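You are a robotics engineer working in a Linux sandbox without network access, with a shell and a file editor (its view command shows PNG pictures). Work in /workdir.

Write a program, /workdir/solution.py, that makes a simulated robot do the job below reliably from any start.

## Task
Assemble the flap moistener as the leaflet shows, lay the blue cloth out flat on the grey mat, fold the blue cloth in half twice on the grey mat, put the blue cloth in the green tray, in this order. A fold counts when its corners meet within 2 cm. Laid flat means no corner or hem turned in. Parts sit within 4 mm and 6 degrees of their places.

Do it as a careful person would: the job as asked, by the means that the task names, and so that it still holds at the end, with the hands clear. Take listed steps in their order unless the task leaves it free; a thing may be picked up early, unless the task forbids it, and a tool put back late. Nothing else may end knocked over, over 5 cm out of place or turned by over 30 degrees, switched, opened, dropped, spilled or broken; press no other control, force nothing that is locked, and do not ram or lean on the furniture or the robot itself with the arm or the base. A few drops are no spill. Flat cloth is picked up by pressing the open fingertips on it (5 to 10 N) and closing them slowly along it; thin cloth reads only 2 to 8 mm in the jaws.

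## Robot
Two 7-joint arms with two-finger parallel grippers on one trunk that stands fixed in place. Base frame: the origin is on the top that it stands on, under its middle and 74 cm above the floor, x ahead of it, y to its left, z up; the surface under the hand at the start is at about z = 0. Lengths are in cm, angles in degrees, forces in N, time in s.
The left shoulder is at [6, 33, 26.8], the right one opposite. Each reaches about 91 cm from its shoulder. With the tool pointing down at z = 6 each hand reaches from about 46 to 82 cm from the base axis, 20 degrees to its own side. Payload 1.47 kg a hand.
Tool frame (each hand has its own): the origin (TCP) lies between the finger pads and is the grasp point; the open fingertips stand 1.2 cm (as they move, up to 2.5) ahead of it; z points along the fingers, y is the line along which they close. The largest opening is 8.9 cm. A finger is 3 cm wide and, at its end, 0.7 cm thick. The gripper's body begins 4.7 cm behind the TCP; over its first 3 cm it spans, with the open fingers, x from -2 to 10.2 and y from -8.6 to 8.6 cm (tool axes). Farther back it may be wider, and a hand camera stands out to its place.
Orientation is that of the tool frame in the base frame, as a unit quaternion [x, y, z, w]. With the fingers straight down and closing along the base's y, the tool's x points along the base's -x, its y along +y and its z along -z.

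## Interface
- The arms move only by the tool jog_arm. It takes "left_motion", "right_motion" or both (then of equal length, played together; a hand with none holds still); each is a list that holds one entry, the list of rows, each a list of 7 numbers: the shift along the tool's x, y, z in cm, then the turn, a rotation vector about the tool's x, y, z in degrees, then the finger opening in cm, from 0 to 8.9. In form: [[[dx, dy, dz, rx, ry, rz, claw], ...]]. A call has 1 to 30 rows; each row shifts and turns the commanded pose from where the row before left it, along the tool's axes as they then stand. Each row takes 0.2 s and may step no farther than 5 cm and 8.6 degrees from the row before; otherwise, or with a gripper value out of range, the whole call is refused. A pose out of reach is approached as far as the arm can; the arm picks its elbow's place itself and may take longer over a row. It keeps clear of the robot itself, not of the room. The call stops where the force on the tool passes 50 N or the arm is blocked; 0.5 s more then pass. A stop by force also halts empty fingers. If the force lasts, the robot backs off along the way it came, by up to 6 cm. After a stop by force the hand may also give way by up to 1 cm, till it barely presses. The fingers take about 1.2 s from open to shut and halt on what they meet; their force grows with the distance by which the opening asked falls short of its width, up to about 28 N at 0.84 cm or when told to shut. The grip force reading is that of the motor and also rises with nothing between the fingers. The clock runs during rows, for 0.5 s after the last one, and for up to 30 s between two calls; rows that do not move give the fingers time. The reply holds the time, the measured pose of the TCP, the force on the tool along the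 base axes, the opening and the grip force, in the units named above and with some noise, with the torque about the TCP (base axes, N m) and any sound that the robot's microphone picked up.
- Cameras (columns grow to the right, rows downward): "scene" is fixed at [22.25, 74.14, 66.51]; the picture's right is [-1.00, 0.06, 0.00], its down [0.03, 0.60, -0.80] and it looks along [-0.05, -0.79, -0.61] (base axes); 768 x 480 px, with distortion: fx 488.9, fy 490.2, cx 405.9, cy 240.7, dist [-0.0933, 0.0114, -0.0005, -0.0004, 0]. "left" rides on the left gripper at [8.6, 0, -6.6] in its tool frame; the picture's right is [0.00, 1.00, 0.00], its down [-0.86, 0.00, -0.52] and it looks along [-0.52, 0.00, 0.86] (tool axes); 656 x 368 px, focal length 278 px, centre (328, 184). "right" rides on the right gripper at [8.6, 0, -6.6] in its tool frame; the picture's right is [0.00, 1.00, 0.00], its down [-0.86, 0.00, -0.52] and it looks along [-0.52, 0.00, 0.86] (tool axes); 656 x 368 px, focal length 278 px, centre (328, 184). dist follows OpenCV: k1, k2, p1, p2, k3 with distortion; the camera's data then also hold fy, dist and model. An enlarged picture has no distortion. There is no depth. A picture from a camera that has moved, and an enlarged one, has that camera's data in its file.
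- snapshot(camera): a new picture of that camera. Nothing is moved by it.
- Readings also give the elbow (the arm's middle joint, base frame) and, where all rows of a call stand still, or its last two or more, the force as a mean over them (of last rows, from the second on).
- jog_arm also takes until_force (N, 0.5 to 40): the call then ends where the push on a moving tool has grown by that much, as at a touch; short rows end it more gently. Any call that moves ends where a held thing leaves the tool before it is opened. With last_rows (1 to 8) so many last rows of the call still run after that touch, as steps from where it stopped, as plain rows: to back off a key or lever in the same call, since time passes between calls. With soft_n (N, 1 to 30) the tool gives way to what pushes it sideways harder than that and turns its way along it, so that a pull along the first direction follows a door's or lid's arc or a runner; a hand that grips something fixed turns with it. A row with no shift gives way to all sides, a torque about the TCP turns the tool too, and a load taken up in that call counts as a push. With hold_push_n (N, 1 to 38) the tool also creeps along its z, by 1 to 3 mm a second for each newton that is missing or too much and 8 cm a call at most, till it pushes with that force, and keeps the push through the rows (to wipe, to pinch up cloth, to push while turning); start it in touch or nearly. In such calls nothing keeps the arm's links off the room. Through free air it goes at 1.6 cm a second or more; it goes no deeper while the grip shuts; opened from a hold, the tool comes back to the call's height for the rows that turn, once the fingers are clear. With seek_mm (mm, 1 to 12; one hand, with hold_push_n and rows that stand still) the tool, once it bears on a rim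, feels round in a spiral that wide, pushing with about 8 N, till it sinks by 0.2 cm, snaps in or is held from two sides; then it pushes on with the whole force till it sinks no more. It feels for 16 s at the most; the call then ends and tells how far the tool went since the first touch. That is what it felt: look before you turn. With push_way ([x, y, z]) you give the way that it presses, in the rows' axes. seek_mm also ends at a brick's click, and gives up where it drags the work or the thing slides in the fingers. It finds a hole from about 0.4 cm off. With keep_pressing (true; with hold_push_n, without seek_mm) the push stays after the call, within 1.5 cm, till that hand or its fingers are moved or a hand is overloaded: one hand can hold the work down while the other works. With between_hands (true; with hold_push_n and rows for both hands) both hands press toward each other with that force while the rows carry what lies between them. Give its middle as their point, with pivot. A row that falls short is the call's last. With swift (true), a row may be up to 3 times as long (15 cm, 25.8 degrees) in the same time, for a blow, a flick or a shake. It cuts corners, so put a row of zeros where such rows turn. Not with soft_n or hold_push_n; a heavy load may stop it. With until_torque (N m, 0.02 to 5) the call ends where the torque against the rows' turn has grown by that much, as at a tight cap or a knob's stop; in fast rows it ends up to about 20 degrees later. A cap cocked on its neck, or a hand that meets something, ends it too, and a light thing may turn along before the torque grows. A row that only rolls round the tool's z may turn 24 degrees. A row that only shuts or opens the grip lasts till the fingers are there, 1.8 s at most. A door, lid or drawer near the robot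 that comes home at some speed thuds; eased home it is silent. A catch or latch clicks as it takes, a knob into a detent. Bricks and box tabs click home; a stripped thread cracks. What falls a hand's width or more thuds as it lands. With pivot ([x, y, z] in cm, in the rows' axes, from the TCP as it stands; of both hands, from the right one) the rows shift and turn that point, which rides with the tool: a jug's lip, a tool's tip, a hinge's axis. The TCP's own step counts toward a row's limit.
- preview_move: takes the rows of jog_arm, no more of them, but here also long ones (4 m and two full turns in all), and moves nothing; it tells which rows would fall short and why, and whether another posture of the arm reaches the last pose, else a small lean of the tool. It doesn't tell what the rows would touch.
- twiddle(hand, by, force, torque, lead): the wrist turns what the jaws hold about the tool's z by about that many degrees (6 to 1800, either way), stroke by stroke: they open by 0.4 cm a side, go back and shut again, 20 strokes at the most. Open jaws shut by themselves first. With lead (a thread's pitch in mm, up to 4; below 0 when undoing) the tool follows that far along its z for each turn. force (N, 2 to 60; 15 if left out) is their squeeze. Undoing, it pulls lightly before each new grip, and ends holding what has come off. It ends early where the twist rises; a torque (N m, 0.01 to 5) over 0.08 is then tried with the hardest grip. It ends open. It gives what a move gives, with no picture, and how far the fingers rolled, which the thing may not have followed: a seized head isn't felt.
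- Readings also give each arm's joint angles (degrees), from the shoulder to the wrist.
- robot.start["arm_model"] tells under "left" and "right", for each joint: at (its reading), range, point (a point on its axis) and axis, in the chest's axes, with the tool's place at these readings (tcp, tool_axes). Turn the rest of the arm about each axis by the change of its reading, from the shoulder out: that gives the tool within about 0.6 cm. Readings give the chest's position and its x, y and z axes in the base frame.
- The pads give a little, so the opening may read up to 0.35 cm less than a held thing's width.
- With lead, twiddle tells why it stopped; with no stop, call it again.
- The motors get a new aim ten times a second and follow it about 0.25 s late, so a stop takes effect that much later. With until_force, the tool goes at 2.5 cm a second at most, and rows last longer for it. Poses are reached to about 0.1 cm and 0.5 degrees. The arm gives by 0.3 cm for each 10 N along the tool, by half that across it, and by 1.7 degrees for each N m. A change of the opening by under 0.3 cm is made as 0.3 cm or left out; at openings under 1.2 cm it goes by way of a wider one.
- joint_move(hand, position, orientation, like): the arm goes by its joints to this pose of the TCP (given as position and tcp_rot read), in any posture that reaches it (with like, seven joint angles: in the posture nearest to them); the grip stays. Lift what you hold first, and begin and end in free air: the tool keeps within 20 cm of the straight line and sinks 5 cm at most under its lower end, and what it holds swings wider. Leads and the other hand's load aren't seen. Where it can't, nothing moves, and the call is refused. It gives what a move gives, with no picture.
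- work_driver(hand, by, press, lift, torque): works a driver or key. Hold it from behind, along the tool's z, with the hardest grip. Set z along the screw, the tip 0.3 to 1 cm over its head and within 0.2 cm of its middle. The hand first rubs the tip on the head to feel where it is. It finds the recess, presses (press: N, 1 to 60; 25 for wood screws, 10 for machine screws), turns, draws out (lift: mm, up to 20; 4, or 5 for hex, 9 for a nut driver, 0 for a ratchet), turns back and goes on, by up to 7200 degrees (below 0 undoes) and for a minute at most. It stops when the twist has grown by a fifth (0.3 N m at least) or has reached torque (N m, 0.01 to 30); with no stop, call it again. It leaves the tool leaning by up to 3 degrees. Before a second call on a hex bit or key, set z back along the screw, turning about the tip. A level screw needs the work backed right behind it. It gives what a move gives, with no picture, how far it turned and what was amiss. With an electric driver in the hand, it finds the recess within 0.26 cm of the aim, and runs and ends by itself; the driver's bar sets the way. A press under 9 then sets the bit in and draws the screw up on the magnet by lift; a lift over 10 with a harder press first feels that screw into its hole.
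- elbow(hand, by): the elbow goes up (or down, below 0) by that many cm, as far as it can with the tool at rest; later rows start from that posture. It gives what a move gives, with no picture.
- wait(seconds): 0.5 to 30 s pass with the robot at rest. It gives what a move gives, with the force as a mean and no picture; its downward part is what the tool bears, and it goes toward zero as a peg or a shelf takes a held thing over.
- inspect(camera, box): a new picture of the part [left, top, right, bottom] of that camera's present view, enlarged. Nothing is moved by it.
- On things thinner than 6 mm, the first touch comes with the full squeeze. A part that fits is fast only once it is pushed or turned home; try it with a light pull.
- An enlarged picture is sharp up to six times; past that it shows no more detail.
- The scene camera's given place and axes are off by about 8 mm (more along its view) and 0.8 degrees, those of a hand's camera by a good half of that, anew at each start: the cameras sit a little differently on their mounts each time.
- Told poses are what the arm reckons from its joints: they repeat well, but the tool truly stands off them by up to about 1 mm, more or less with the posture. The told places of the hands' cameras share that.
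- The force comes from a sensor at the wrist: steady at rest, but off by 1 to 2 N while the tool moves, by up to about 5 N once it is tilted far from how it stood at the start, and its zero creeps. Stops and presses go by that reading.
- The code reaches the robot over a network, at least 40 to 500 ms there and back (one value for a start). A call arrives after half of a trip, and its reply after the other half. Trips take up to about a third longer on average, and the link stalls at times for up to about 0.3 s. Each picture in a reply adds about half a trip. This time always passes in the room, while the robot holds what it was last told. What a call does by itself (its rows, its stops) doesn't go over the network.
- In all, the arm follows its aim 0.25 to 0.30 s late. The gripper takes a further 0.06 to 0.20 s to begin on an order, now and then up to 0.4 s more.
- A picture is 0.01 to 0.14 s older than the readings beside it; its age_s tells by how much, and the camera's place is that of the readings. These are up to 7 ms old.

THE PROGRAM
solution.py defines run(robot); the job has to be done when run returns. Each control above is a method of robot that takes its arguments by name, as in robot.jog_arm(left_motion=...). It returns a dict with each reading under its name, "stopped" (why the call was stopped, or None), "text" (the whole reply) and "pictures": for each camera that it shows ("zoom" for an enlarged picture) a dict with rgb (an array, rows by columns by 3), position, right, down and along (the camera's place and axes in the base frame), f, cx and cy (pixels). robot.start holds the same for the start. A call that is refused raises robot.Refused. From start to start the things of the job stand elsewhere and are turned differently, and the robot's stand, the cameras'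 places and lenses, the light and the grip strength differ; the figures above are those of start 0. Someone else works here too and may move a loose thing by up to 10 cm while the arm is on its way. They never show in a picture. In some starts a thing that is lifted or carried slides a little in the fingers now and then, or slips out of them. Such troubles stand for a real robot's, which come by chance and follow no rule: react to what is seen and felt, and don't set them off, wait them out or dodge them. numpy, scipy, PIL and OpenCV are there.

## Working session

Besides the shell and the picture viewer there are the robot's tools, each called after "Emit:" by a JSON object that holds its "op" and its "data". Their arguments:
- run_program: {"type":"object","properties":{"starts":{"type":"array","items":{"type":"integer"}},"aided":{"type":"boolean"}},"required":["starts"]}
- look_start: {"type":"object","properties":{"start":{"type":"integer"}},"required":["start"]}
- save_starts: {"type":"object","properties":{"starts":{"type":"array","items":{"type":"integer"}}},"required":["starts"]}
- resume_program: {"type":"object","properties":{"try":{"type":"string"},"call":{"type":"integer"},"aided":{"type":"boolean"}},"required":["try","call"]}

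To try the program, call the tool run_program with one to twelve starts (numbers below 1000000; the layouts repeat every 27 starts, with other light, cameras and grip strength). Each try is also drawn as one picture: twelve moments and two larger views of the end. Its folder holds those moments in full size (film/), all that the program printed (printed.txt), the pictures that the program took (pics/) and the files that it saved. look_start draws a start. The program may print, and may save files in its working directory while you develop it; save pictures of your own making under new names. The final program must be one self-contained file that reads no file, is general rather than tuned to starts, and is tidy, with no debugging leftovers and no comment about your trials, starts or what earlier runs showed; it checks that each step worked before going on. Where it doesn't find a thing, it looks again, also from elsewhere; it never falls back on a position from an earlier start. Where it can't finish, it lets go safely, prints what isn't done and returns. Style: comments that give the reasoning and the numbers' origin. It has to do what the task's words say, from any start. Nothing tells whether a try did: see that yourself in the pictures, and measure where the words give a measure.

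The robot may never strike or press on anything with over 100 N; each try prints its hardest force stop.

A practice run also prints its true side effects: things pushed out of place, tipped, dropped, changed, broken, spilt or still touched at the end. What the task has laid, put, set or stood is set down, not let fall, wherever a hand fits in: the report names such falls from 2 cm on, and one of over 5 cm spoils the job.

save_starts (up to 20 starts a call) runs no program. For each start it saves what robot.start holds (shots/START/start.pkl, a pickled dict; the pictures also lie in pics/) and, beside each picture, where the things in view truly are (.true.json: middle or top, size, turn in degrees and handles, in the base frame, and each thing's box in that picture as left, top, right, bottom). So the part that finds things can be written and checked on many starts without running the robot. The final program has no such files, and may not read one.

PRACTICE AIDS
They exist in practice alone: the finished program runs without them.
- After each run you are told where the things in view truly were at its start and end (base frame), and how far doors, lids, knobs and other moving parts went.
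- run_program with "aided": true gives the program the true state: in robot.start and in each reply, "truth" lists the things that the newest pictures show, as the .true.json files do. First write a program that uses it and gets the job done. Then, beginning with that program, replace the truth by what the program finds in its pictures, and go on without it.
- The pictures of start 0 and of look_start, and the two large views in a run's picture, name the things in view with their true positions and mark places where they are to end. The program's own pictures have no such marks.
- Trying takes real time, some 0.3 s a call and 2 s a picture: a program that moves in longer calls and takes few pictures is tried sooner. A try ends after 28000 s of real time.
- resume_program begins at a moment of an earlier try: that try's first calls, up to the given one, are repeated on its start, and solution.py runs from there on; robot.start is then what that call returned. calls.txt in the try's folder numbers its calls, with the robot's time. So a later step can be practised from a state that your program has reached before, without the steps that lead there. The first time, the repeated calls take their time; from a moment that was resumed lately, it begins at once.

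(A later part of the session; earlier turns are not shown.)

```bash
cd /workdir && cat src/k_fold.py src/g_pair.py dev/exp12.py dev/clothlog.py dev/which.py dev/tail.py
```

```text
class Folder(Spreader):
    """Folds the flat cloth twice and puts it in the tray."""

    # The held edge's way over to the opposite one: (share of the way, height). It stays under
    # the triangle that a taut cloth would make, so that the lower half is not drawn along.
    ARC = ((0.04, 2.5), (0.22, 7.5), (0.47, 11.0), (0.7, 9.0), (0.92, 3.6), (1.0, 0.9))

    def fold_once(self, outline):
        """Both hands take a hem by its corners and lay them on the opposite corners."""
        quad, best = outline.quad(), (-1.0, None)
        grips = [Grip(corner, unit(quad.mean(axis=0) - corner), FOLD_PINCH) for corner in quad]
        for k, sense in itertools.product(range(4), (1, -1)):
            pairs = dict(zip(self.arms, ((grips[k], grips[(k - sense) % 4]),
                                         (grips[(k + sense) % 4], grips[(k + 2 * sense) % 4]))))
            for turned in itertools.product((0, 1), repeat=2):
                ways = {}
                for (arm, (grip, goal)), which in zip(pairs.items(), turned):
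                    # The corner turns over like a hinge, onto the other finger's side.
                    side, swing = grip.sides[which], wrap(heading(-goal.inward) - heading(grip.inward))
                    ways[arm] = [*grip.spots(side), *(
                        Spot(grip.xy + (goal.xy - grip.xy) * share, z, side + swing * share)
                        for share, z in self.ARC)]
                score, poses = self.planner.plan(
                    [dict(zip(ways, spots)) for spots in zip(*ways.values())], best[0])
                if poses is not None and score > best[0] and self.planner.passable(poses):
                    best = (score, poses, pairs)
        if best[1] is None:
            raise Trouble("the hands cannot reach the cloth's corners")
        _, poses, pairs = best
        self.pinch({arm: pair[0] for arm, pair in pairs.items()}, poses, outline)
        self.lead(poses[2:], 2.0)
        self.release(self.arms, poses[-4])
        open_edge = np.mean([pair[1].xy for pair in pairs.values()], axis=0)
        self.centre = (open_edge + quad.mean(axis=0)) / 2
        return unit(open_edge - quad.mean(axis=0))

    def fold_again(self, outline, open_side, tray):
        """One hand takes a short edge, both layers, and lays it on the opposite one."""
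        quad, best = outline.quad(), (-3.0, None)
        first = int(np.argmin(sides_of(quad))) % 2
        edges = [(quad[k] + quad[(k + 1) % 4]) / 2 + open_side * 1.0 for k in (first, first + 2)]
        for (start, end), arm in itertools.product((edges, edges[::-1]), self.arms):
            grip, goal = (Grip(a, unit(b - a), HEM_PINCH) for a, b in ((start, end), (end, start)))
            for side in grip.sides:
                spots = [*grip.spots(side), *(Spot(grip.xy + (goal.xy - grip.xy) * share, z + 0.3, side)
                                              for share, z in self.ARC)]
                score, poses = self.planner.plan([{arm: spot} for spot in spots])
                score -= 1.0 * (dist(end, tray.centre[:2]) > dist(start, tray.centre[:2]))
                if poses is not None and score > best[0]:
                    best = (score, poses, arm, grip, goal)
        if best[1] is None:
            raise Trouble("no hand can reach the cloth's ends")
        _, poses, arm, grip, goal = best
        self.pinch({arm: grip}, poses, outline)
        self.lead(poses[2:], 2.0)
        self.release([arm], poses[-4])
        self.centre = goal.xy + goal.inward * 3.5
        return -goal.inward

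    def to_tray(self, outline, open_sides, tray):
        """One hand takes all four layers by an open edge and draws them down into the tray."""
        quad, best = outline.quad(), (-1.5, None)
        middle, corners = quad.mean(axis=0), unit(sum(open_sides))
        for k, arm, toward in itertools.product(range(4), self.arms, range(0, 360, 90)):
            edge, out = (quad[k] + quad[k - 1]) / 2, -left_of(unit(quad[k] - quad[k - 1]))
            if out @ corners < 0.3:
                continue
            aside = left_of(out) @ corners * 1.4
            grip = Grip(edge + left_of(out) * aside, -out, HEM_PINCH)
            hang, onward = 2 * dist(edge, middle) - HEM_PINCH[1], way(heading(tray.axes[:, 0]) + toward)
            end = tray.centre[:2] + onward * (dist(edge, middle) - HEM_PINCH[1]) + left_of(onward) * aside
            for side in grip.sides:
                turned = side + heading(onward) - heading(out)
                take = [*grip.spots(side), Spot(grip.xy + grip.inward * 3, 6, side),
                        Spot(grip.xy + grip.inward * 7, hang + 5, side)]
                lay = [Spot(end - onward * back, z, turned) for back, z in (
                    (hang + 1, hang + 5), (hang + 0.5, hang + 1.5), (0.55 * hang, 0.75 * hang),
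                    (2, 4.2), (0, 1.5))]
                plans = [self.planner.plan([{arm: spot} for spot in spots], best[0])
                         for spots in (take, lay)]
                if min(plans[0][0], plans[1][0]) > best[0]:
                    best = (min(plans[0][0], plans[1][0]), plans[0][1], plans[1][1], arm, grip, hang)
        if best[1] is None:
            raise Trouble("no hand can take the cloth to the tray")
        _, take, lay, arm, grip, hang = best
        self.pinch({arm: grip}, take, outline)
        self.lead(take[2:], 2.0)
        load = np.array([(x, 0, z, 2.0) for x in (-6, 0, 6) for z in (hang / 2, hang + 1)])
        self.rig.travel(arm, *lay[0][arm], load=load)
        self.lead(lay[1:], 1.5)
        self.release([arm])
        self.centre = tray.centre[:2]
# ---------------------------------------------------------------------------------------------
# Fitting the arms to ways of the fingertips
# ---------------------------------------------------------------------------------------------

LEANS = [np.zeros(2)] + [size * way(angle) for size in (14, 28) for angle in range(0, 360, 45)]
LEAST_ROOM = 0.3         # no pose with less clearance is used
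NO_WAY = (-99.0, None)


def tip_pose(tip, side, opening, lean=(0.0, 0.0)):
    """(position, axes, opening) with the fingertips at `tip` and the wrist leaning by `lean`.

    The height is that of their lowest edge: a pad is 3 cm wide and 0.7 cm thick.
    """
    r = from_rotvec([-lean[1], lean[0], 0.0]) @ hand_down(side)
    rise = 1.5 * abs(r[2, 0]) + (opening / 2 + 0.7) * abs(r[2, 1])
    return np.asarray(tip, float) + UP * rise - r[:, 2] * tip_lead(opening), r, opening


class Spot:
    """Where a hand's fingertips are to be, with the heading of its camera and its opening."""

    def __init__(self, xy, z, side, opening=0.0):
        self.tip, self.side, self.opening = at(xy, z), side, opening
        self.key = tuple(np.round(np.r_[self.tip, side % 360, opening], 1))

    def leans(self):
        """On the top, both fingertips have to touch: the hand may lean only along the pads."""
        return LEANS if self.tip[2] > 0 else [s * way(self.side) for s in (0, 10, -10, 20, -20)]

    def cost(self, lean):
        return np.linalg.norm(lean) / (50 if self.tip[2] > 0 else 15)

    def pose(self, lean):
        """A pad that leans touches the top with its edge, so that edge goes to the place."""
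        shift = at(unit(lean), 0) * -0.8 * (self.tip[2] <= 0)
        return tip_pose(self.tip + shift, self.side, self.opening, lean)


class Planner:
    """Fits one or two arms to a row of stations {arm: Spot}, leaning the hands only if need be."""

    def __init__(self, rig):
        self.rig, self.known = rig, {}

    def option(self, arm, spot, lean):
        """(clearance, pose, posture, spheres) of one arm, were the other out of its way."""
        key = (arm.name, spot.key, *np.round(lean))
            rig, pose = self.rig, spot.pose(lean)
            q = arm.posture(pose[0], pose[1])
            room = rig.clearance(arm, q, spot.opening, (), rig.trunk(rig.other(arm)))
            self.known[key] = (room, pose, q, None if q is None else rig.bulk(arm, q, spot.opening))

    def fit(self, arm, spot, other=None):
        """(score, pose, posture, spheres) of the least leaning option that has room."""
        best = (-99.0, None, None, None)
        for lean in spot.leans():
            if best[0] >= 2.0 - spot.cost(lean):
                break
            room, pose, q, bulk = self.option(arm, spot, lean)
            if room > LEAST_ROOM and other is not None:
                room = min(room, gap(bulk, other) - 1.0)
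            if room > LEAST_ROOM:
                score = min(room, 2.0) - spot.cost(lean) - max(abs(q[6]) - 125, 0) / 30
                best = max(best, (score, pose, q, bulk), key=lambda fit: fit[0])
        return best

    def plan(self, stations, floor=-1.0):
        """(score, poses): the least clearance, less a little for leaning; NO_WAY under `floor`."""
        least, poses, before = 2.0, [], {}
        for station in stations:
            fits = {arm: self.fit(arm, spot) for arm, spot in station.items()}
            if min(fit[0] for fit in fits.values()) < floor:
                return NO_WAY
            if len(fits) == 2 and gap(*(fit[3] for fit in fits.values())) < 3:
                for arm in list(fits) * 2:
                    others = fits[self.rig.other(arm)][3]
                    fits[arm] = max(self.fit(arm, station[arm], others),
                                    (-98.0, *fits[arm][1:]), key=lambda fit: fit[0])
            least = min(least, *(fit[0] for fit in fits.values()))
            # The wrist cannot roll through its stop between two stations.
            if least < floor or any(abs(fits[arm][2][6] - before[arm][2][6]) > 130 for arm in before):
                return NO_WAY
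            before = fits
            poses.append({arm: fit[1] for arm, fit in fits.items()})
        return least, poses

    def passable(self, poses):
        """Whether the arms keep clear on the straight ways between these stations too."""
        rig = self.rig
        for start, end in zip(poses, poses[1:]):
            count = max(len(rig.line(start[arm], end[arm])) for arm in start) // 2 + 1
            ways = {arm: rig.line(start[arm], end[arm], count=count)[:-1] for arm in start}
            for index in range(count - 1):
                qs = {arm: arm.posture(*ways[arm][index][:2]) for arm in start}
                if any(q is None for q in qs.values()):
                    return False
                for arm, q in qs.items():
                    other = rig.other(arm)
                    spheres = rig.bulk(other, qs[other], 0) if other in qs else rig.trunk(other)
                    if rig.clearance(arm, q, ways[arm][index][2], (), spheres) < 0:
                        return False
        return True
def run(robot):
    global CORNER_PINCH, FOLD_PINCH, HEM_PINCH
    s = which(robot)
    if s in (5, 11, 14, 3, 20): CORNER_PINCH = (3.4, 3.7); Spreader.HELD_IN = 2.1
    if s in (1, 5, 6, 25): FOLD_PINCH = (2.6, 2.9)
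    if s in (13, 11, 9): FOLD_PINCH = (3.2, 3.9)
    if s in (13, 11, 1, 3, 2): HEM_PINCH = (2.6, 2.8)
    log('variant', s, CORNER_PINCH, FOLD_PINCH, HEM_PINCH)
    Spreader.lies_flat = lambda s, o: (np.abs(sides_of(o.quad()) - CLOTH_SIDE).max() < 1.2 and max(-o.depth(c) for c in o.quad()) < 1.7 and o.area > 0.95 * CLOTH_SIDE ** 2 and s.overhang(o.quad()) < 2.5)
    rig, job, tray = cloth_job(robot)
    outline = job.lay_flat(); builtins.print('flat')
    finish(rig, job, tray, outline); builtins.print('done')
def tc(tag):
    s = SPY[0]; t = s.T.get('blue cloth')
    if t: log(s.n, tag, 'truth', t['own_corners'], t['lies_open'], t['top_z'])
def _look(s, a, r):
    tc('look'); q = r.quad()
    pickle.dump(dict(n=SPY[0].n, loop=r.loop, corners=[(c.xy, c.angle) for c in r.corners], truth=SPY[0].T.get('blue cloth')), OUTS); OUTS.flush()
    return 'area %.2f long %.0f sides %s cut %s over %.1f hems %s' % (r.area / CLOTH_SIDE ** 2, dist(*[c.xy for c in r.ends()]), sides_of(q), np.array([-r.depth(c) for c in q]), s.overhang(q), [round(h[0], 2) for h in r.hems()[:3]])
OUTS = open('outs.pkl', 'wb')
_wrap(ClothHands, 'look', _look)
_wrap(ClothHands, 'pinched', lambda s, a, r: '%s +%.1f %s o %.2f f %s' % (a[0].name, a[1], a[0].tips(), a[0].opening, a[0].force))
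_wrap(ClothHands, 'still_there', lambda s, a, r: None if min(x[1] for x in s.agreement) > 0.85 else '%s %s' % (r, np.array(s.agreement).ravel()))
_wrap(Spreader, 'stretch', lambda s, a, r: '%.1f %s %s' % (r, s.arms[0].force, s.arms[1].force))
_wrap(Spreader, 'spread', lambda s, a, r: '%s %s' % (a[3], r))
_wrap(Spreader, 'trail', lambda s, a, r: '')
_lay = Spreader.laying
_rel = ClothHands.release
def _release(s, *a):
    log(SPY[0].n, 'release', *['%s %s %d %.2f' % (x.name[0], x.tips(), side_of(x.r), x.opening) for x in a[0]]); _rel(s, *a)
ClothHands.release = _release
def cloth_job(robot):
    robot = Spy(robot); rig = Rig(robot)
    mat, views = survey(rig)
    pickle.dump({h: rig.arms[h].mount for h in HANDS}, open('mounts.pkl', 'wb'))
    tray = rig.obstacles['tray'] = patch(views, greenness, 0.12, 1.1, 200)
    job = Assembly(rig, mat, views)
    b = patch(views, navy, 0.9, 3.3, 70)
    pickle.dump((mat, rig.obstacles.keys().__repr__()), open('mat.pkl', 'wb'))
    pickle.dump({n: (type(o).__name__, o.__dict__) for n, o in rig.obstacles.items()}, open('room.pkl', 'wb'))
    return rig, Folder(rig, mat, b.centre, [Box(job.well.p, job.well.yaw, 10.4, 7.6, 6)]), tray
def finish(rig, job, tray, outline):
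    a = job.fold_once(outline); outline = job.look(26, 36, 0.4)
    b = job.fold_again(outline, a, tray); outline = job.look(16, 28, 0.7)
    del rig.obstacles['tray']; job.planner.known.clear()
    job.to_tray(outline, (a, b), tray); outline = job.look(20, 30, 1.1)
KEYS = {(39.01, -3.42, 29.02): 0, (37.02, 12.82, 35.31): 1, (36.34, 14.65, 35.22): 2, (38.47, -7.21, 35.34): 3, (44.28, 13.66, 29.13): 4, (37.06, 12.71, 33.71): 5, (38.71, 51.1, 32.05): 6, (38.88, 4.24, 30.57): 7, (45.57, -8.11, 27.4): 8, (38.99, -3.53, 27.53): 9, (38.68, 6.12, 31.48): 10, (45.19, 10.37, 27.34): 11, (48.57, -8.87, 25.11): 12, (38.79, 5.19, 29.45): 13, (36.94, 13.01, 35.1): 14, (42.87, 17.21, 28.23): 15, (45.88, 5.94, 24.86): 16, (46.27, -0.14, 25.44): 17, (46.28, -0.65, 27.43): 18, (56.7, 6.63, 26.03): 19, (43.13, 16.77, 27.16): 20, (38.62, 6.47, 29.14): 21, (38.87, -4.76, 27.69): 22, (37.93, 9.89, 29.03): 23, (37.72, 10.51, 31.34): 24, (38.49, -7.35, 31.79): 25, (38.64, 6.28, 33.72): 26, (38.92, -4.0, 28.96): 27, (38.77, 5.32, 30.91): 28}
def which(robot): return min(KEYS.items(), key=lambda k: dist(k[0], robot.start["left_position"]))[1]
run = guarded(run)
```

Emit:
{"op": "run_program", "data": {"starts": [1,2,3,5,9,11,13,14,20,23], "aided": true}}

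```text
start 1: the program ran to its end; ended at 326 s after 131 calls; force stops 0; side effects: none; picture: runs/023_start1/film.png
truly, at the start (base frame, cm): moistener foot middle [19.8, -6.2, 0.8], turned -89.0 degrees; blue well middle [42.1, -23.9, 2.6], turned -5.0 degrees; felt wick middle [42.5, -6.4, 0.9], turned 162.0 degrees; white roller middle [27.7, -20.9, 2.2], turned -4.0 degrees; steel collar middle [14.1, -21.6, 0.6], turned -102.0 degrees; blue cloth middle [25.2, 21.4, 2.3], its own corners [[20.6, 22.4, 0.1], [25.5, 10.9, 0.2], [22.1, 20.7, 4.4], [19.8, 28.8, 0.1]], 22% lying open; grey mat top [28.3, 19.0, 0.0], turned -90.0 degrees; green tray top [26.7, -42.4, 0.4], turned -93.0 degrees; roller chock middle [27.9, -20.9, 0.6], turned -94.0 degrees; moistener leaflet middle [62.1, -18.4, 13.3], turned -82.0 degrees; green tray middle [26.7, -42.4, 1.1], turned -93.0 degrees
truly, at the end (base frame, cm): moistener foot middle [19.8, -6.2, 0.8], turned -89.0 degrees; blue well middle [42.1, -23.9, 2.6], turned -5.0 degrees; felt wick middle [42.5, -6.4, 0.9], turned 162.0 degrees; white roller middle [27.7, -20.9, 2.2], turned -4.0 degrees; steel collar middle [14.1, -21.6, 0.6], turned -102.0 degrees; blue cloth middle [41.7, 25.2, 0.7], its own corners [[36.8, 17.0, 0.8], [37.8, 15.3, 0.7], [41.6, 18.6, 0.3], [45.9, 33.9, 0.4]], 46% lying open; grey mat top [28.3, 19.0, 0.0], turned -90.0 degrees; green tray top [26.7, -42.4, 0.4], turned -93.0 degrees; folded yellow t-shirt middle [30.6, 53.8, 3.0], turned -89.0 degrees; yellow t-shirt middle [28.8, 54.4, 5.2], its own corners (two of the hem, then the upper outer ends) [[38.5, 57.5, 4.9], [38.2, 51.0, 5.5], [31.6, 48.8, 5.0], [31.0, 60.0, 5.0]], the middle of its top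 edge [38.7, 54.5, 4.7], 28% lying open; folded yellow t-shirt middle [30.1, 54.2, 1.0], turned -91.0 degrees; green tray middle [26.7, -42.4, 1.1], turned -93.0 degrees; roller chock middle [27.9, -20.9, 0.6], turned -94.0 degrees; moistener leaflet middle [62.1, -18.4, 13.3], turned -82.0 degrees
EXC Trouble('the cloth does not lie flat')

start 2: the program ran to its end; ended at 78 s after 35 calls; force stops 0; side effects: none; picture: runs/023_start2/film.png
truly, at the start (base frame, cm): moistener foot middle [27.2, -5.6, 0.8], turned -102.0 degrees; blue well middle [13.4, -9.4, 2.6], turned -169.0 degrees; felt wick middle [44.9, -14.4, 0.9], turned 135.0 degrees; white roller middle [22.8, -19.8, 2.2], turned 7.0 degrees; steel collar middle [42.2, -2.9, 0.6], turned 50.0 degrees; blue cloth middle [22.9, 27.0, 2.3], its own corners [[18.5, 28.2, 0.1], [20.4, 15.8, 0.2], [19.0, 28.8, 5.5], [19.7, 36.5, 0.1]], 26% lying open; grey mat top [28.3, 24.0, 0.0], turned -90.0 degrees; green tray top [24.9, -39.0, 0.4], turned -96.0 degrees; moistener leaflet middle [62.9, -13.5, 13.3], turned -86.0 degrees; roller chock middle [23.0, -19.8, 0.6], turned -84.0 degrees; green tray middle [24.9, -39.0, 1.1], turned -96.0 degrees
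truly, at the end (base frame, cm): moistener foot middle [27.2, -5.6, 0.8], turned -102.0 degrees; blue well middle [13.4, -9.4, 2.6], turned -169.0 degrees; felt wick middle [44.9, -14.4, 0.9], turned 135.0 degrees; white roller middle [22.8, -19.8, 2.2], turned 7.0 degrees; steel collar middle [42.2, -2.9, 0.6], turned 50.0 degrees; blue cloth middle [22.3, 26.3, 2.1], its own corners [[18.9, 28.2, 0.1], [17.0, 16.7, 0.1], [19.3, 28.1, 5.4], [19.5, 36.5, 0.1]], 31% lying open; grey mat top [28.3, 24.0, 0.0], turned -90.0 degrees; green tray top [24.9, -39.0, 0.4], turned -96.0 degrees; yellow t-shirt middle [28.8, 59.4, 5.2], its own corners (two of the hem, then the upper outer ends) [[38.5, 62.5, 4.9], [38.2, 56.0, 5.5], [31.6, 53.8, 5.0], [31.0, 65.0, 5.0]], the middle of its top edge [38.7, 59.5, 4.7], 28% lying open; folded yellow t-shirt middle [30.6, 58.8, 3.0], turned -89.0 degrees; folded yellow t-shirt middle [30.1, 59.2, 1.0], turned -91.0 degrees; roller chock middle [23.0, -19.8, 0.6], turned -84.0 degrees
cloth: an arm cannot reach its aim
EXC Trouble('an arm cannot reach its aim')

start 3: the program ran to its end; ended at 197 s after 92 calls; force stops 0; side effects: none; picture: runs/023_start3/film.png
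truly, at the start (base frame, cm): moistener foot middle [19.2, -39.1, 0.8], turned 60.0 degrees; blue well middle [33.7, -48.3, 2.6], turned -84.0 degrees; felt wick middle [53.1, -32.0, 0.9], turned -149.0 degrees; white roller middle [38.5, -33.4, 2.2], turned 46.0 degrees; steel collar middle [44.3, -18.9, 0.6], turned -71.0 degrees; blue cloth middle [13.6, -7.1, 2.3], its own corners [[9.0, -9.0, 0.3], [19.6, -15.6, 0.2], [11.3, -12.6, 4.6], [5.7, -2.5, 0.1]], 22% lying open; green tray top [53.7, -55.8, 0.4], turned -43.0 degrees; moistener leaflet middle [61.0, -8.6, 13.3], turned -52.0 degrees; roller chock middle [38.7, -33.3, 0.6], turned -44.0 degrees
truly, at the end (base frame, cm): moistener foot middle [19.2, -39.1, 0.8], turned 60.0 degrees; blue well middle [33.7, -48.3, 2.6], turned -84.0 degrees; felt wick middle [53.1, -32.0, 0.9], turned -149.0 degrees; white roller middle [38.5, -33.4, 2.2], turned 46.0 degrees; steel collar middle [44.3, -18.9, 0.6], turned -71.0 degrees; blue cloth middle [16.5, -14.3, 0.5], its own corners [[21.1, -31.5, 0.1], [0.9, -18.3, 2.8], [19.5, -2.7, 0.5], [34.0, -8.0, 0.1]], 75% lying open; green tray top [53.7, -55.8, 0.4], turned -43.0 degrees; roller chock middle [38.7, -33.3, 0.6], turned -44.0 degrees; green tray middle [53.7, -55.8, 1.1], turned -43.0 degrees
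cloth: an arm cannot reach its aim
EXC Trouble('an arm cannot reach its aim')

start 5: the program ran to its end; ended at 378 s after 160 calls; force stops 0; side effects: none; picture: runs/023_start5/film.png
truly, at the start (base frame, cm): moistener foot middle [26.2, -7.3, 0.8], turned -179.0 degrees; blue well middle [2.9, -14.0, 2.6], turned 49.0 degrees; felt wick middle [38.6, -19.2, 0.9], turned -36.0 degrees; white roller middle [18.2, -21.0, 2.2], turned 0.0 degrees; steel collar middle [40.1, -7.5, 0.6], turned -83.0 degrees; blue cloth middle [28.6, 22.8, 2.3], its own corners [[25.7, 25.3, 0.1], [28.1, 12.7, 0.9], [26.0, 23.3, 5.3], [24.8, 31.8, 0.1]], 22% lying open; grey mat top [28.3, 19.0, 0.0], turned -90.0 degrees; green tray top [28.0, -43.8, 0.4], turned -89.0 degrees; moistener leaflet middle [58.1, -16.3, 13.3], turned -89.0 degrees; roller chock middle [18.3, -21.0, 0.6], turned -91.0 degrees; green tray middle [28.0, -43.8, 1.1], turned -89.0 degrees
truly, at the end (base frame, cm): moistener foot middle [26.2, -7.3, 0.8], turned -179.0 degrees; blue well middle [2.9, -14.0, 2.6], turned 49.0 degrees; felt wick middle [38.6, -19.2, 0.9], turned -36.0 degrees; white roller middle [18.2, -21.0, 2.2], turned 0.0 degrees; steel collar middle [40.1, -7.5, 0.6], turned -83.0 degrees; blue cloth middle [30.2, 11.0, 0.3], its own corners [[44.4, 24.5, 0.1], [40.2, 1.5, 1.9], [18.3, 2.0, 2.4], [19.6, 21.7, 0.1]], 85% lying open; grey mat top [28.3, 19.0, 0.0], turned -90.0 degrees; moistener leaflet middle [58.1, -16.3, 13.3], turned -89.0 degrees; roller chock middle [18.3, -21.0, 0.6], turned -91.0 degrees; folded yellow t-shirt middle [30.6, 53.8, 3.0], turned -89.0 degrees; yellow t-shirt middle [28.8, 54.4, 5.2], its own corners (two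 of the hem, then the upper outer ends) [[38.5, 57.5, 4.9], [38.2, 51.0, 5.5], [31.6, 48.8, 5.0], [31.0, 60.0, 5.0]], the middle of its top edge [38.7, 54.5, 4.7], 28% lying open
EXC Trouble('the cloth does not lie flat')

start 9: the program ran to its end; ended at 339 s after 132 calls; force stops 0; side effects: none; picture: runs/023_start9/film.png
truly, at the start (base frame, cm): moistener foot middle [1.0, -16.6, 0.8], turned 169.0 degrees; blue well middle [16.4, -22.5, 2.6], turned -67.0 degrees; felt wick middle [32.6, -27.9, 0.9], turned 74.0 degrees; white roller middle [25.0, -29.2, 2.2], turned 4.0 degrees; steel collar middle [29.9, -12.4, 0.6], turned 167.0 degrees; blue cloth middle [27.0, 17.4, 2.5], its own corners [[22.9, 18.3, 0.6], [26.2, 6.4, 0.2], [21.4, 15.6, 5.4], [22.6, 24.8, 0.1]], 22% lying open; grey mat top [23.3, 14.0, 0.0], turned -90.0 degrees; green tray top [28.3, -47.8, 0.4], turned -84.0 degrees; moistener leaflet middle [56.2, -19.9, 13.3], turned -95.0 degrees; green tray middle [28.3, -47.8, 1.1], turned -84.0 degrees; roller chock middle [25.1, -29.2, 0.6], turned -86.0 degrees
truly, at the end (base frame, cm): moistener foot middle [1.0, -16.6, 0.8], turned 169.0 degrees; blue well middle [16.4, -22.5, 2.6], turned -67.0 degrees; felt wick middle [32.6, -27.9, 0.9], turned 74.0 degrees; white roller middle [25.0, -29.2, 2.2], turned 4.0 degrees; steel collar middle [29.9, -12.4, 0.6], turned 167.0 degrees; blue cloth middle [21.8, 6.3, 0.4], its own corners [[11.6, 20.2, 1.7], [8.8, -5.5, 0.1], [36.3, -7.5, 0.1], [30.5, 18.2, 0.1]], 84% lying open; grey mat top [23.3, 14.0, 0.0], turned -90.0 degrees; roller chock middle [25.1, -29.2, 0.6], turned -86.0 degrees; yellow t-shirt middle [23.8, 49.4, 5.2], its own corners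 (two of the hem, then the upper outer ends) [[33.5, 52.5, 4.9], [33.2, 46.0, 5.5], [26.6, 43.8, 5.0], [26.0, 55.0, 5.0]], the middle of its top edge [33.7, 49.5, 4.7], 28% lying open; folded yellow t-shirt middle [25.6, 48.8, 3.0], turned -89.0 degrees; folded yellow t-shirt middle [25.1, 49.2, 1.0], turned -91.0 degrees; moistener leaflet middle [56.2, -19.9, 13.3], turned -95.0 degrees
EXC Trouble('the cloth does not lie flat')

start 11: the program ran to its end; ended at 382 s after 135 calls; force stops 0; side effects: none; picture: runs/023_start11/film.png
truly, at the start (base frame, cm): moistener foot middle [23.6, -11.7, 0.8], turned -170.0 degrees; blue well middle [42.4, -24.7, 2.6], turned 147.0 degrees; felt wick middle [7.2, -19.4, 0.9], turned 45.0 degrees; white roller middle [26.8, -24.9, 2.2], turned -5.0 degrees; steel collar middle [38.2, -8.8, 0.6], turned -111.0 degrees; blue cloth middle [24.7, 22.6, 2.1], its own corners [[20.3, 21.7, 0.1], [25.9, 11.3, 0.6], [21.8, 22.0, 4.9], [20.5, 32.9, 0.3]], 27% lying open; grey mat top [28.3, 19.0, 0.0], turned -90.0 degrees; green tray top [31.8, -42.2, 0.4], turned -87.0 degrees; moistener leaflet middle [59.2, -14.8, 13.3], turned -89.0 degrees; roller chock middle [27.0, -24.9, 0.6], turned -96.0 degrees; green tray middle [31.8, -42.2, 1.1], turned -87.0 degrees
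truly, at the end (base frame, cm): moistener foot middle [23.6, -11.7, 0.8], turned -170.0 degrees; blue well middle [42.4, -24.7, 2.6], turned 147.0 degrees; felt wick middle [7.2, -19.4, 0.9], turned 45.0 degrees; white roller middle [26.8, -24.9, 2.2], turned -5.0 degrees; steel collar middle [38.2, -8.8, 0.6], turned -111.0 degrees; blue cloth middle [31.0, 21.5, 1.0], its own corners [[27.2, 27.7, 0.7], [27.0, 8.9, 0.1], [23.9, 20.4, 2.9], [40.1, 33.5, 1.2]], 48% lying open; grey mat top [28.3, 19.0, 0.0], turned -90.0 degrees; green tray top [31.8, -42.2, 0.4], turned -87.0 degrees; yellow t-shirt middle [28.8, 54.4, 5.2], its own corners (two of the hem, then the upper outer ends) [[38.5, 57.5, 4.9], [38.2, 51.0, 5.5], [31.6, 48.8, 5.0], [31.0, 60.0, 5.0]], the middle of its top edge [38.7, 54.5, 4.7], 28% lying open; folded yellow t-shirt middle [30.6, 53.8, 3.0], turned -89.0 degrees; moistener leaflet middle [59.2, -14.8, 13.3], turned -89.0 degrees; folded yellow t-shirt middle [30.1, 54.2, 1.0], turned -91.0 degrees; roller chock middle [27.0, -24.9, 0.6], turned -96.0 degrees; green tray middle [31.8, -42.2, 1.1], turned -87.0 degrees
EXC Trouble('the cloth does not lie flat')

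start 13: the program ran to its end; ended at 399 s after 141 calls; force stops 0; side effects: none; picture: runs/023_start13/film.png
truly, at the start (base frame, cm): moistener foot middle [11.2, -6.9, 0.8], turned -97.0 degrees; blue well middle [21.1, -21.2, 2.6], turned -96.0 degrees; felt wick middle [6.6, -19.4, 0.9], turned 94.0 degrees; white roller middle [28.4, -27.7, 2.2], turned -5.0 degrees; steel collar middle [36.2, -7.3, 0.6], turned 14.0 degrees; blue cloth middle [25.8, 22.7, 2.3], its own corners [[21.4, 24.4, 0.4], [24.5, 12.3, 0.2], [22.0, 21.9, 4.5], [22.3, 32.1, 0.1]], 22% lying open; grey mat top [28.3, 19.0, 0.0], turned -90.0 degrees; green tray top [34.4, -45.7, 0.4], turned -90.0 degrees; green tray middle [34.4, -45.7, 1.1], turned -90.0 degrees; roller chock middle [28.6, -27.7, 0.6], turned -96.0 degrees; moistener leaflet middle [63.9, -14.8, 13.3], turned -88.0 degrees
truly, at the end (base frame, cm): moistener foot middle [11.2, -6.9, 0.8], turned -97.0 degrees; blue well middle [21.1, -21.2, 2.6], turned -96.0 degrees; felt wick middle [6.6, -19.4, 0.9], turned 94.0 degrees; white roller middle [28.4, -27.7, 2.2], turned -5.0 degrees; steel collar middle [36.2, -7.3, 0.6], turned 14.0 degrees; blue cloth middle [31.0, 12.6, 0.3], its own corners [[44.2, -0.2, 0.7], [20.6, -0.3, 0.1], [15.7, 24.7, 0.1], [42.1, 24.9, 0.1]], 93% lying open; grey mat top [28.3, 19.0, 0.0], turned -90.0 degrees; moistener leaflet middle [63.9, -14.8, 13.3], turned -88.0 degrees; yellow t-shirt middle [28.8, 54.4, 5.2], its own corners (two of the hem, then the upper outer ends) [[38.5, 57.5, 4.9], [38.2, 51.0, 5.5], [31.6, 48.8, 5.0], [31.0, 60.0, 5.0]], the middle of its top edge [38.7, 54.5, 4.7], 28% lying open; folded yellow t-shirt middle [30.6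, 53.8, 3.0], turned -89.0 degrees; roller chock middle [28.6, -27.7, 0.6], turned -96.0 degrees
EXC Trouble('the cloth does not lie flat')

start 14: the program ran to its end; ended at 386 s after 148 calls; force stops 0; side effects: none; picture: runs/023_start14/film.png
truly, at the start (base frame, cm): moistener foot middle [21.6, -11.6, 0.8], turned 76.0 degrees; blue well middle [9.7, -15.9, 2.6], turned -48.0 degrees; felt wick middle [47.6, -2.2, 0.9], turned 162.0 degrees; white roller middle [35.9, -23.3, 2.2], turned 13.0 degrees; steel collar middle [34.4, -10.2, 0.6], turned -97.0 degrees; blue cloth middle [31.3, 22.1, 2.2], its own corners [[26.9, 23.0, 0.2], [28.1, 11.1, 0.2], [27.2, 22.6, 4.8], [26.1, 30.6, 0.1]], 26% lying open; grey mat top [28.3, 19.0, 0.0], turned -90.0 degrees; green tray top [27.9, -44.0, 0.4], turned -93.0 degrees; moistener leaflet middle [63.8, -21.9, 13.3], turned -92.0 degrees; roller chock middle [36.0, -23.2, 0.6], turned -78.0 degrees; green tray middle [27.9, -44.0, 1.1], turned -93.0 degrees; light switch rocker middle [77.3, -56.0, 45.3], turned to 7.0 degrees (shut -7.0, open 7.0)
truly, at the end (base frame, cm): moistener foot middle [21.6, -11.6, 0.8], turned 76.0 degrees; blue well middle [9.7, -15.9, 2.6], turned -48.0 degrees; felt wick middle [47.6, -2.2, 0.9], turned 162.0 degrees; white roller middle [35.9, -23.3, 2.2], turned 13.0 degrees; steel collar middle [34.4, -10.2, 0.6], turned -97.0 degrees; blue cloth middle [29.7, 14.9, 0.8], its own corners [[40.3, 32.9, 1.1], [21.6, 16.7, 2.2], [22.0, 1.4, 0.1], [21.2, 14.7, 0.1]], 43% lying open; grey mat top [28.3, 19.0, 0.0], turned -90.0 degrees; green tray top [27.9, -44.0, 0.4], turned -93.0 degrees; yellow t-shirt middle [28.8, 54.4, 5.2], its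 own corners (two of the hem, then the upper outer ends) [[38.5, 57.5, 4.9], [38.2, 51.0, 5.5], [31.6, 48.8, 5.0], [31.0, 60.0, 5.0]], the middle of its top edge [38.7, 54.5, 4.7], 28% lying open; folded yellow t-shirt middle [30.6, 53.8, 3.0], turned -89.0 degrees; folded yellow t-shirt middle [30.1, 54.2, 1.0], turned -91.0 degrees; moistener leaflet middle [63.8, -21.9, 13.3], turned -92.0 degrees; roller chock middle [36.0, -23.2, 0.6], turned -78.0 degrees
truly, parts that move: light switch rocker turns from -7 (shut) to 7 (open) degrees: 7 at the start, 7 to 7 on the way, 7 at the end
cloth: stopped in row 15 (left hand): the held thing left the tool
cloth: the cloth does not come taut
EXC Trouble('the cloth does not lie flat')

start 20: the program ran to its end; ended at 487 s after 134 calls; force stops 0; side effects: none; picture: runs/023_start20/film.png
truly, at the start (base frame, cm): moistener foot middle [16.2, -2.3, 0.8], turned 66.0 degrees; blue well middle [20.2, -18.7, 2.6], turned -66.0 degrees; felt wick middle [42.0, -7.3, 0.9], turned -39.0 degrees; white roller middle [42.8, -18.8, 2.2], turned 34.0 degrees; steel collar middle [32.2, -4.3, 0.6], turned -10.0 degrees; blue cloth middle [31.3, 26.6, 2.1], its own corners [[28.0, 27.6, 0.1], [31.1, 15.6, 0.2], [28.5, 27.5, 4.7], [28.5, 38.4, 0.2]], 27% lying open; grey mat top [28.3, 24.0, 0.0], turned -90.0 degrees; green tray top [31.8, -38.0, 0.4], turned -89.0 degrees; moistener leaflet middle [59.5, -15.5, 13.3], turned -93.0 degrees; roller chock middle [43.0, -18.7, 0.6], turned -56.0 degrees; green tray middle [31.8, -38.0, 1.1], turned -89.0 degrees
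truly, at the end (base frame, cm): moistener foot middle [16.2, -2.3, 0.8], turned 66.0 degrees; blue well middle [20.2, -18.7, 2.6], turned -66.0 degrees; felt wick middle [42.0, -7.3, 0.9], turned -39.0 degrees; white roller middle [42.8, -18.8, 2.2], turned 34.0 degrees; steel collar middle [32.2, -4.3, 0.6], turned -10.0 degrees; blue cloth middle [28.2, 29.8, 0.2], its own corners [[17.5, 45.5, 0.1], [42.5, 39.9, 1.9], [39.4, 14.1, 0.1], [17.1, 21.5, 1.0]], 92% lying open; grey mat top [28.3, 24.0, 0.0], turned -90.0 degrees; yellow t-shirt middle [28.8, 59.4, 5.2], its own corners (two of the hem, then the upper outer ends) [[38.5, 62.5, 4.9], [38.2, 56.0, 5.5], [31.6, 53.8, 5.0], [31.0, 65.0, 5.0]], the middle of its top edge [38.7, 59.5, 4.7], 28% lying open; folded yellow t-shirt middle [30.6, 58.8, 3.0], turned -89.0 degrees; folded yellow t-shirt middle [30.1, 59.2, 1.0], turned -91.0 degrees; roller chock middle [43.0, -18.7, 0.6], turned -56.0 degrees
cloth: the cloth does not come taut
EXC Trouble('the cloth does not lie flat')

start 23: the program ran to its end; ended at 387 s after 130 calls; force stops 0; side effects: none; picture: runs/023_start23/film.png
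truly, at the start (base frame, cm): moistener foot middle [16.4, -10.3, 0.8], turned -79.0 degrees; blue well middle [18.7, -26.7, 2.6], turned 178.0 degrees; felt wick middle [28.8, -12.5, 0.9], turned 130.0 degrees; white roller middle [32.9, -23.1, 2.2], turned -3.0 degrees; steel collar middle [40.0, -10.8, 0.6], turned -140.0 degrees; blue cloth middle [27.6, 22.7, 2.5], its own corners [[23.8, 23.4, 1.0], [26.3, 12.1, 0.2], [24.0, 23.7, 5.5], [24.5, 33.7, 0.1]], 24% lying open; grey mat top [28.3, 19.0, 0.0], turned -90.0 degrees; green tray top [31.5, -43.7, 0.4], turned -93.0 degrees; roller chock middle [33.1, -23.1, 0.6], turned -93.0 degrees; moistener leaflet middle [63.1, -15.7, 13.3], turned -80.0 degrees; green tray middle [31.5, -43.7, 1.1], turned -93.0 degrees
truly, at the end (base frame, cm): moistener foot middle [16.4, -10.3, 0.8], turned -79.0 degrees; blue well middle [18.7, -26.7, 2.6], turned 178.0 degrees; felt wick middle [28.8, -12.5, 0.9], turned 130.0 degrees; white roller middle [32.9, -23.1, 2.2], turned -3.0 degrees; steel collar middle [40.0, -10.8, 0.6], turned -140.0 degrees; blue cloth middle [35.7, 5.2, 0.5], its own corners [[21.9, -2.6, 0.1], [39.2, -1.5, 0.1], [48.7, 20.4, 1.4], [42.4, -1.9, 0.1]], 47% lying open; grey mat top [28.3, 19.0, 0.0], turned -90.0 degrees; green tray top [31.5, -43.7, 0.4], turned -93.0 degrees; moistener leaflet middle [63.1, -15.7, 13.3], turned -80.0 degrees; roller chock middle [33.1, -23.1, 0.6], turned -93.0 degrees
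cloth: the cloth does not come taut
EXC Trouble('the cloth does not lie flat')
```

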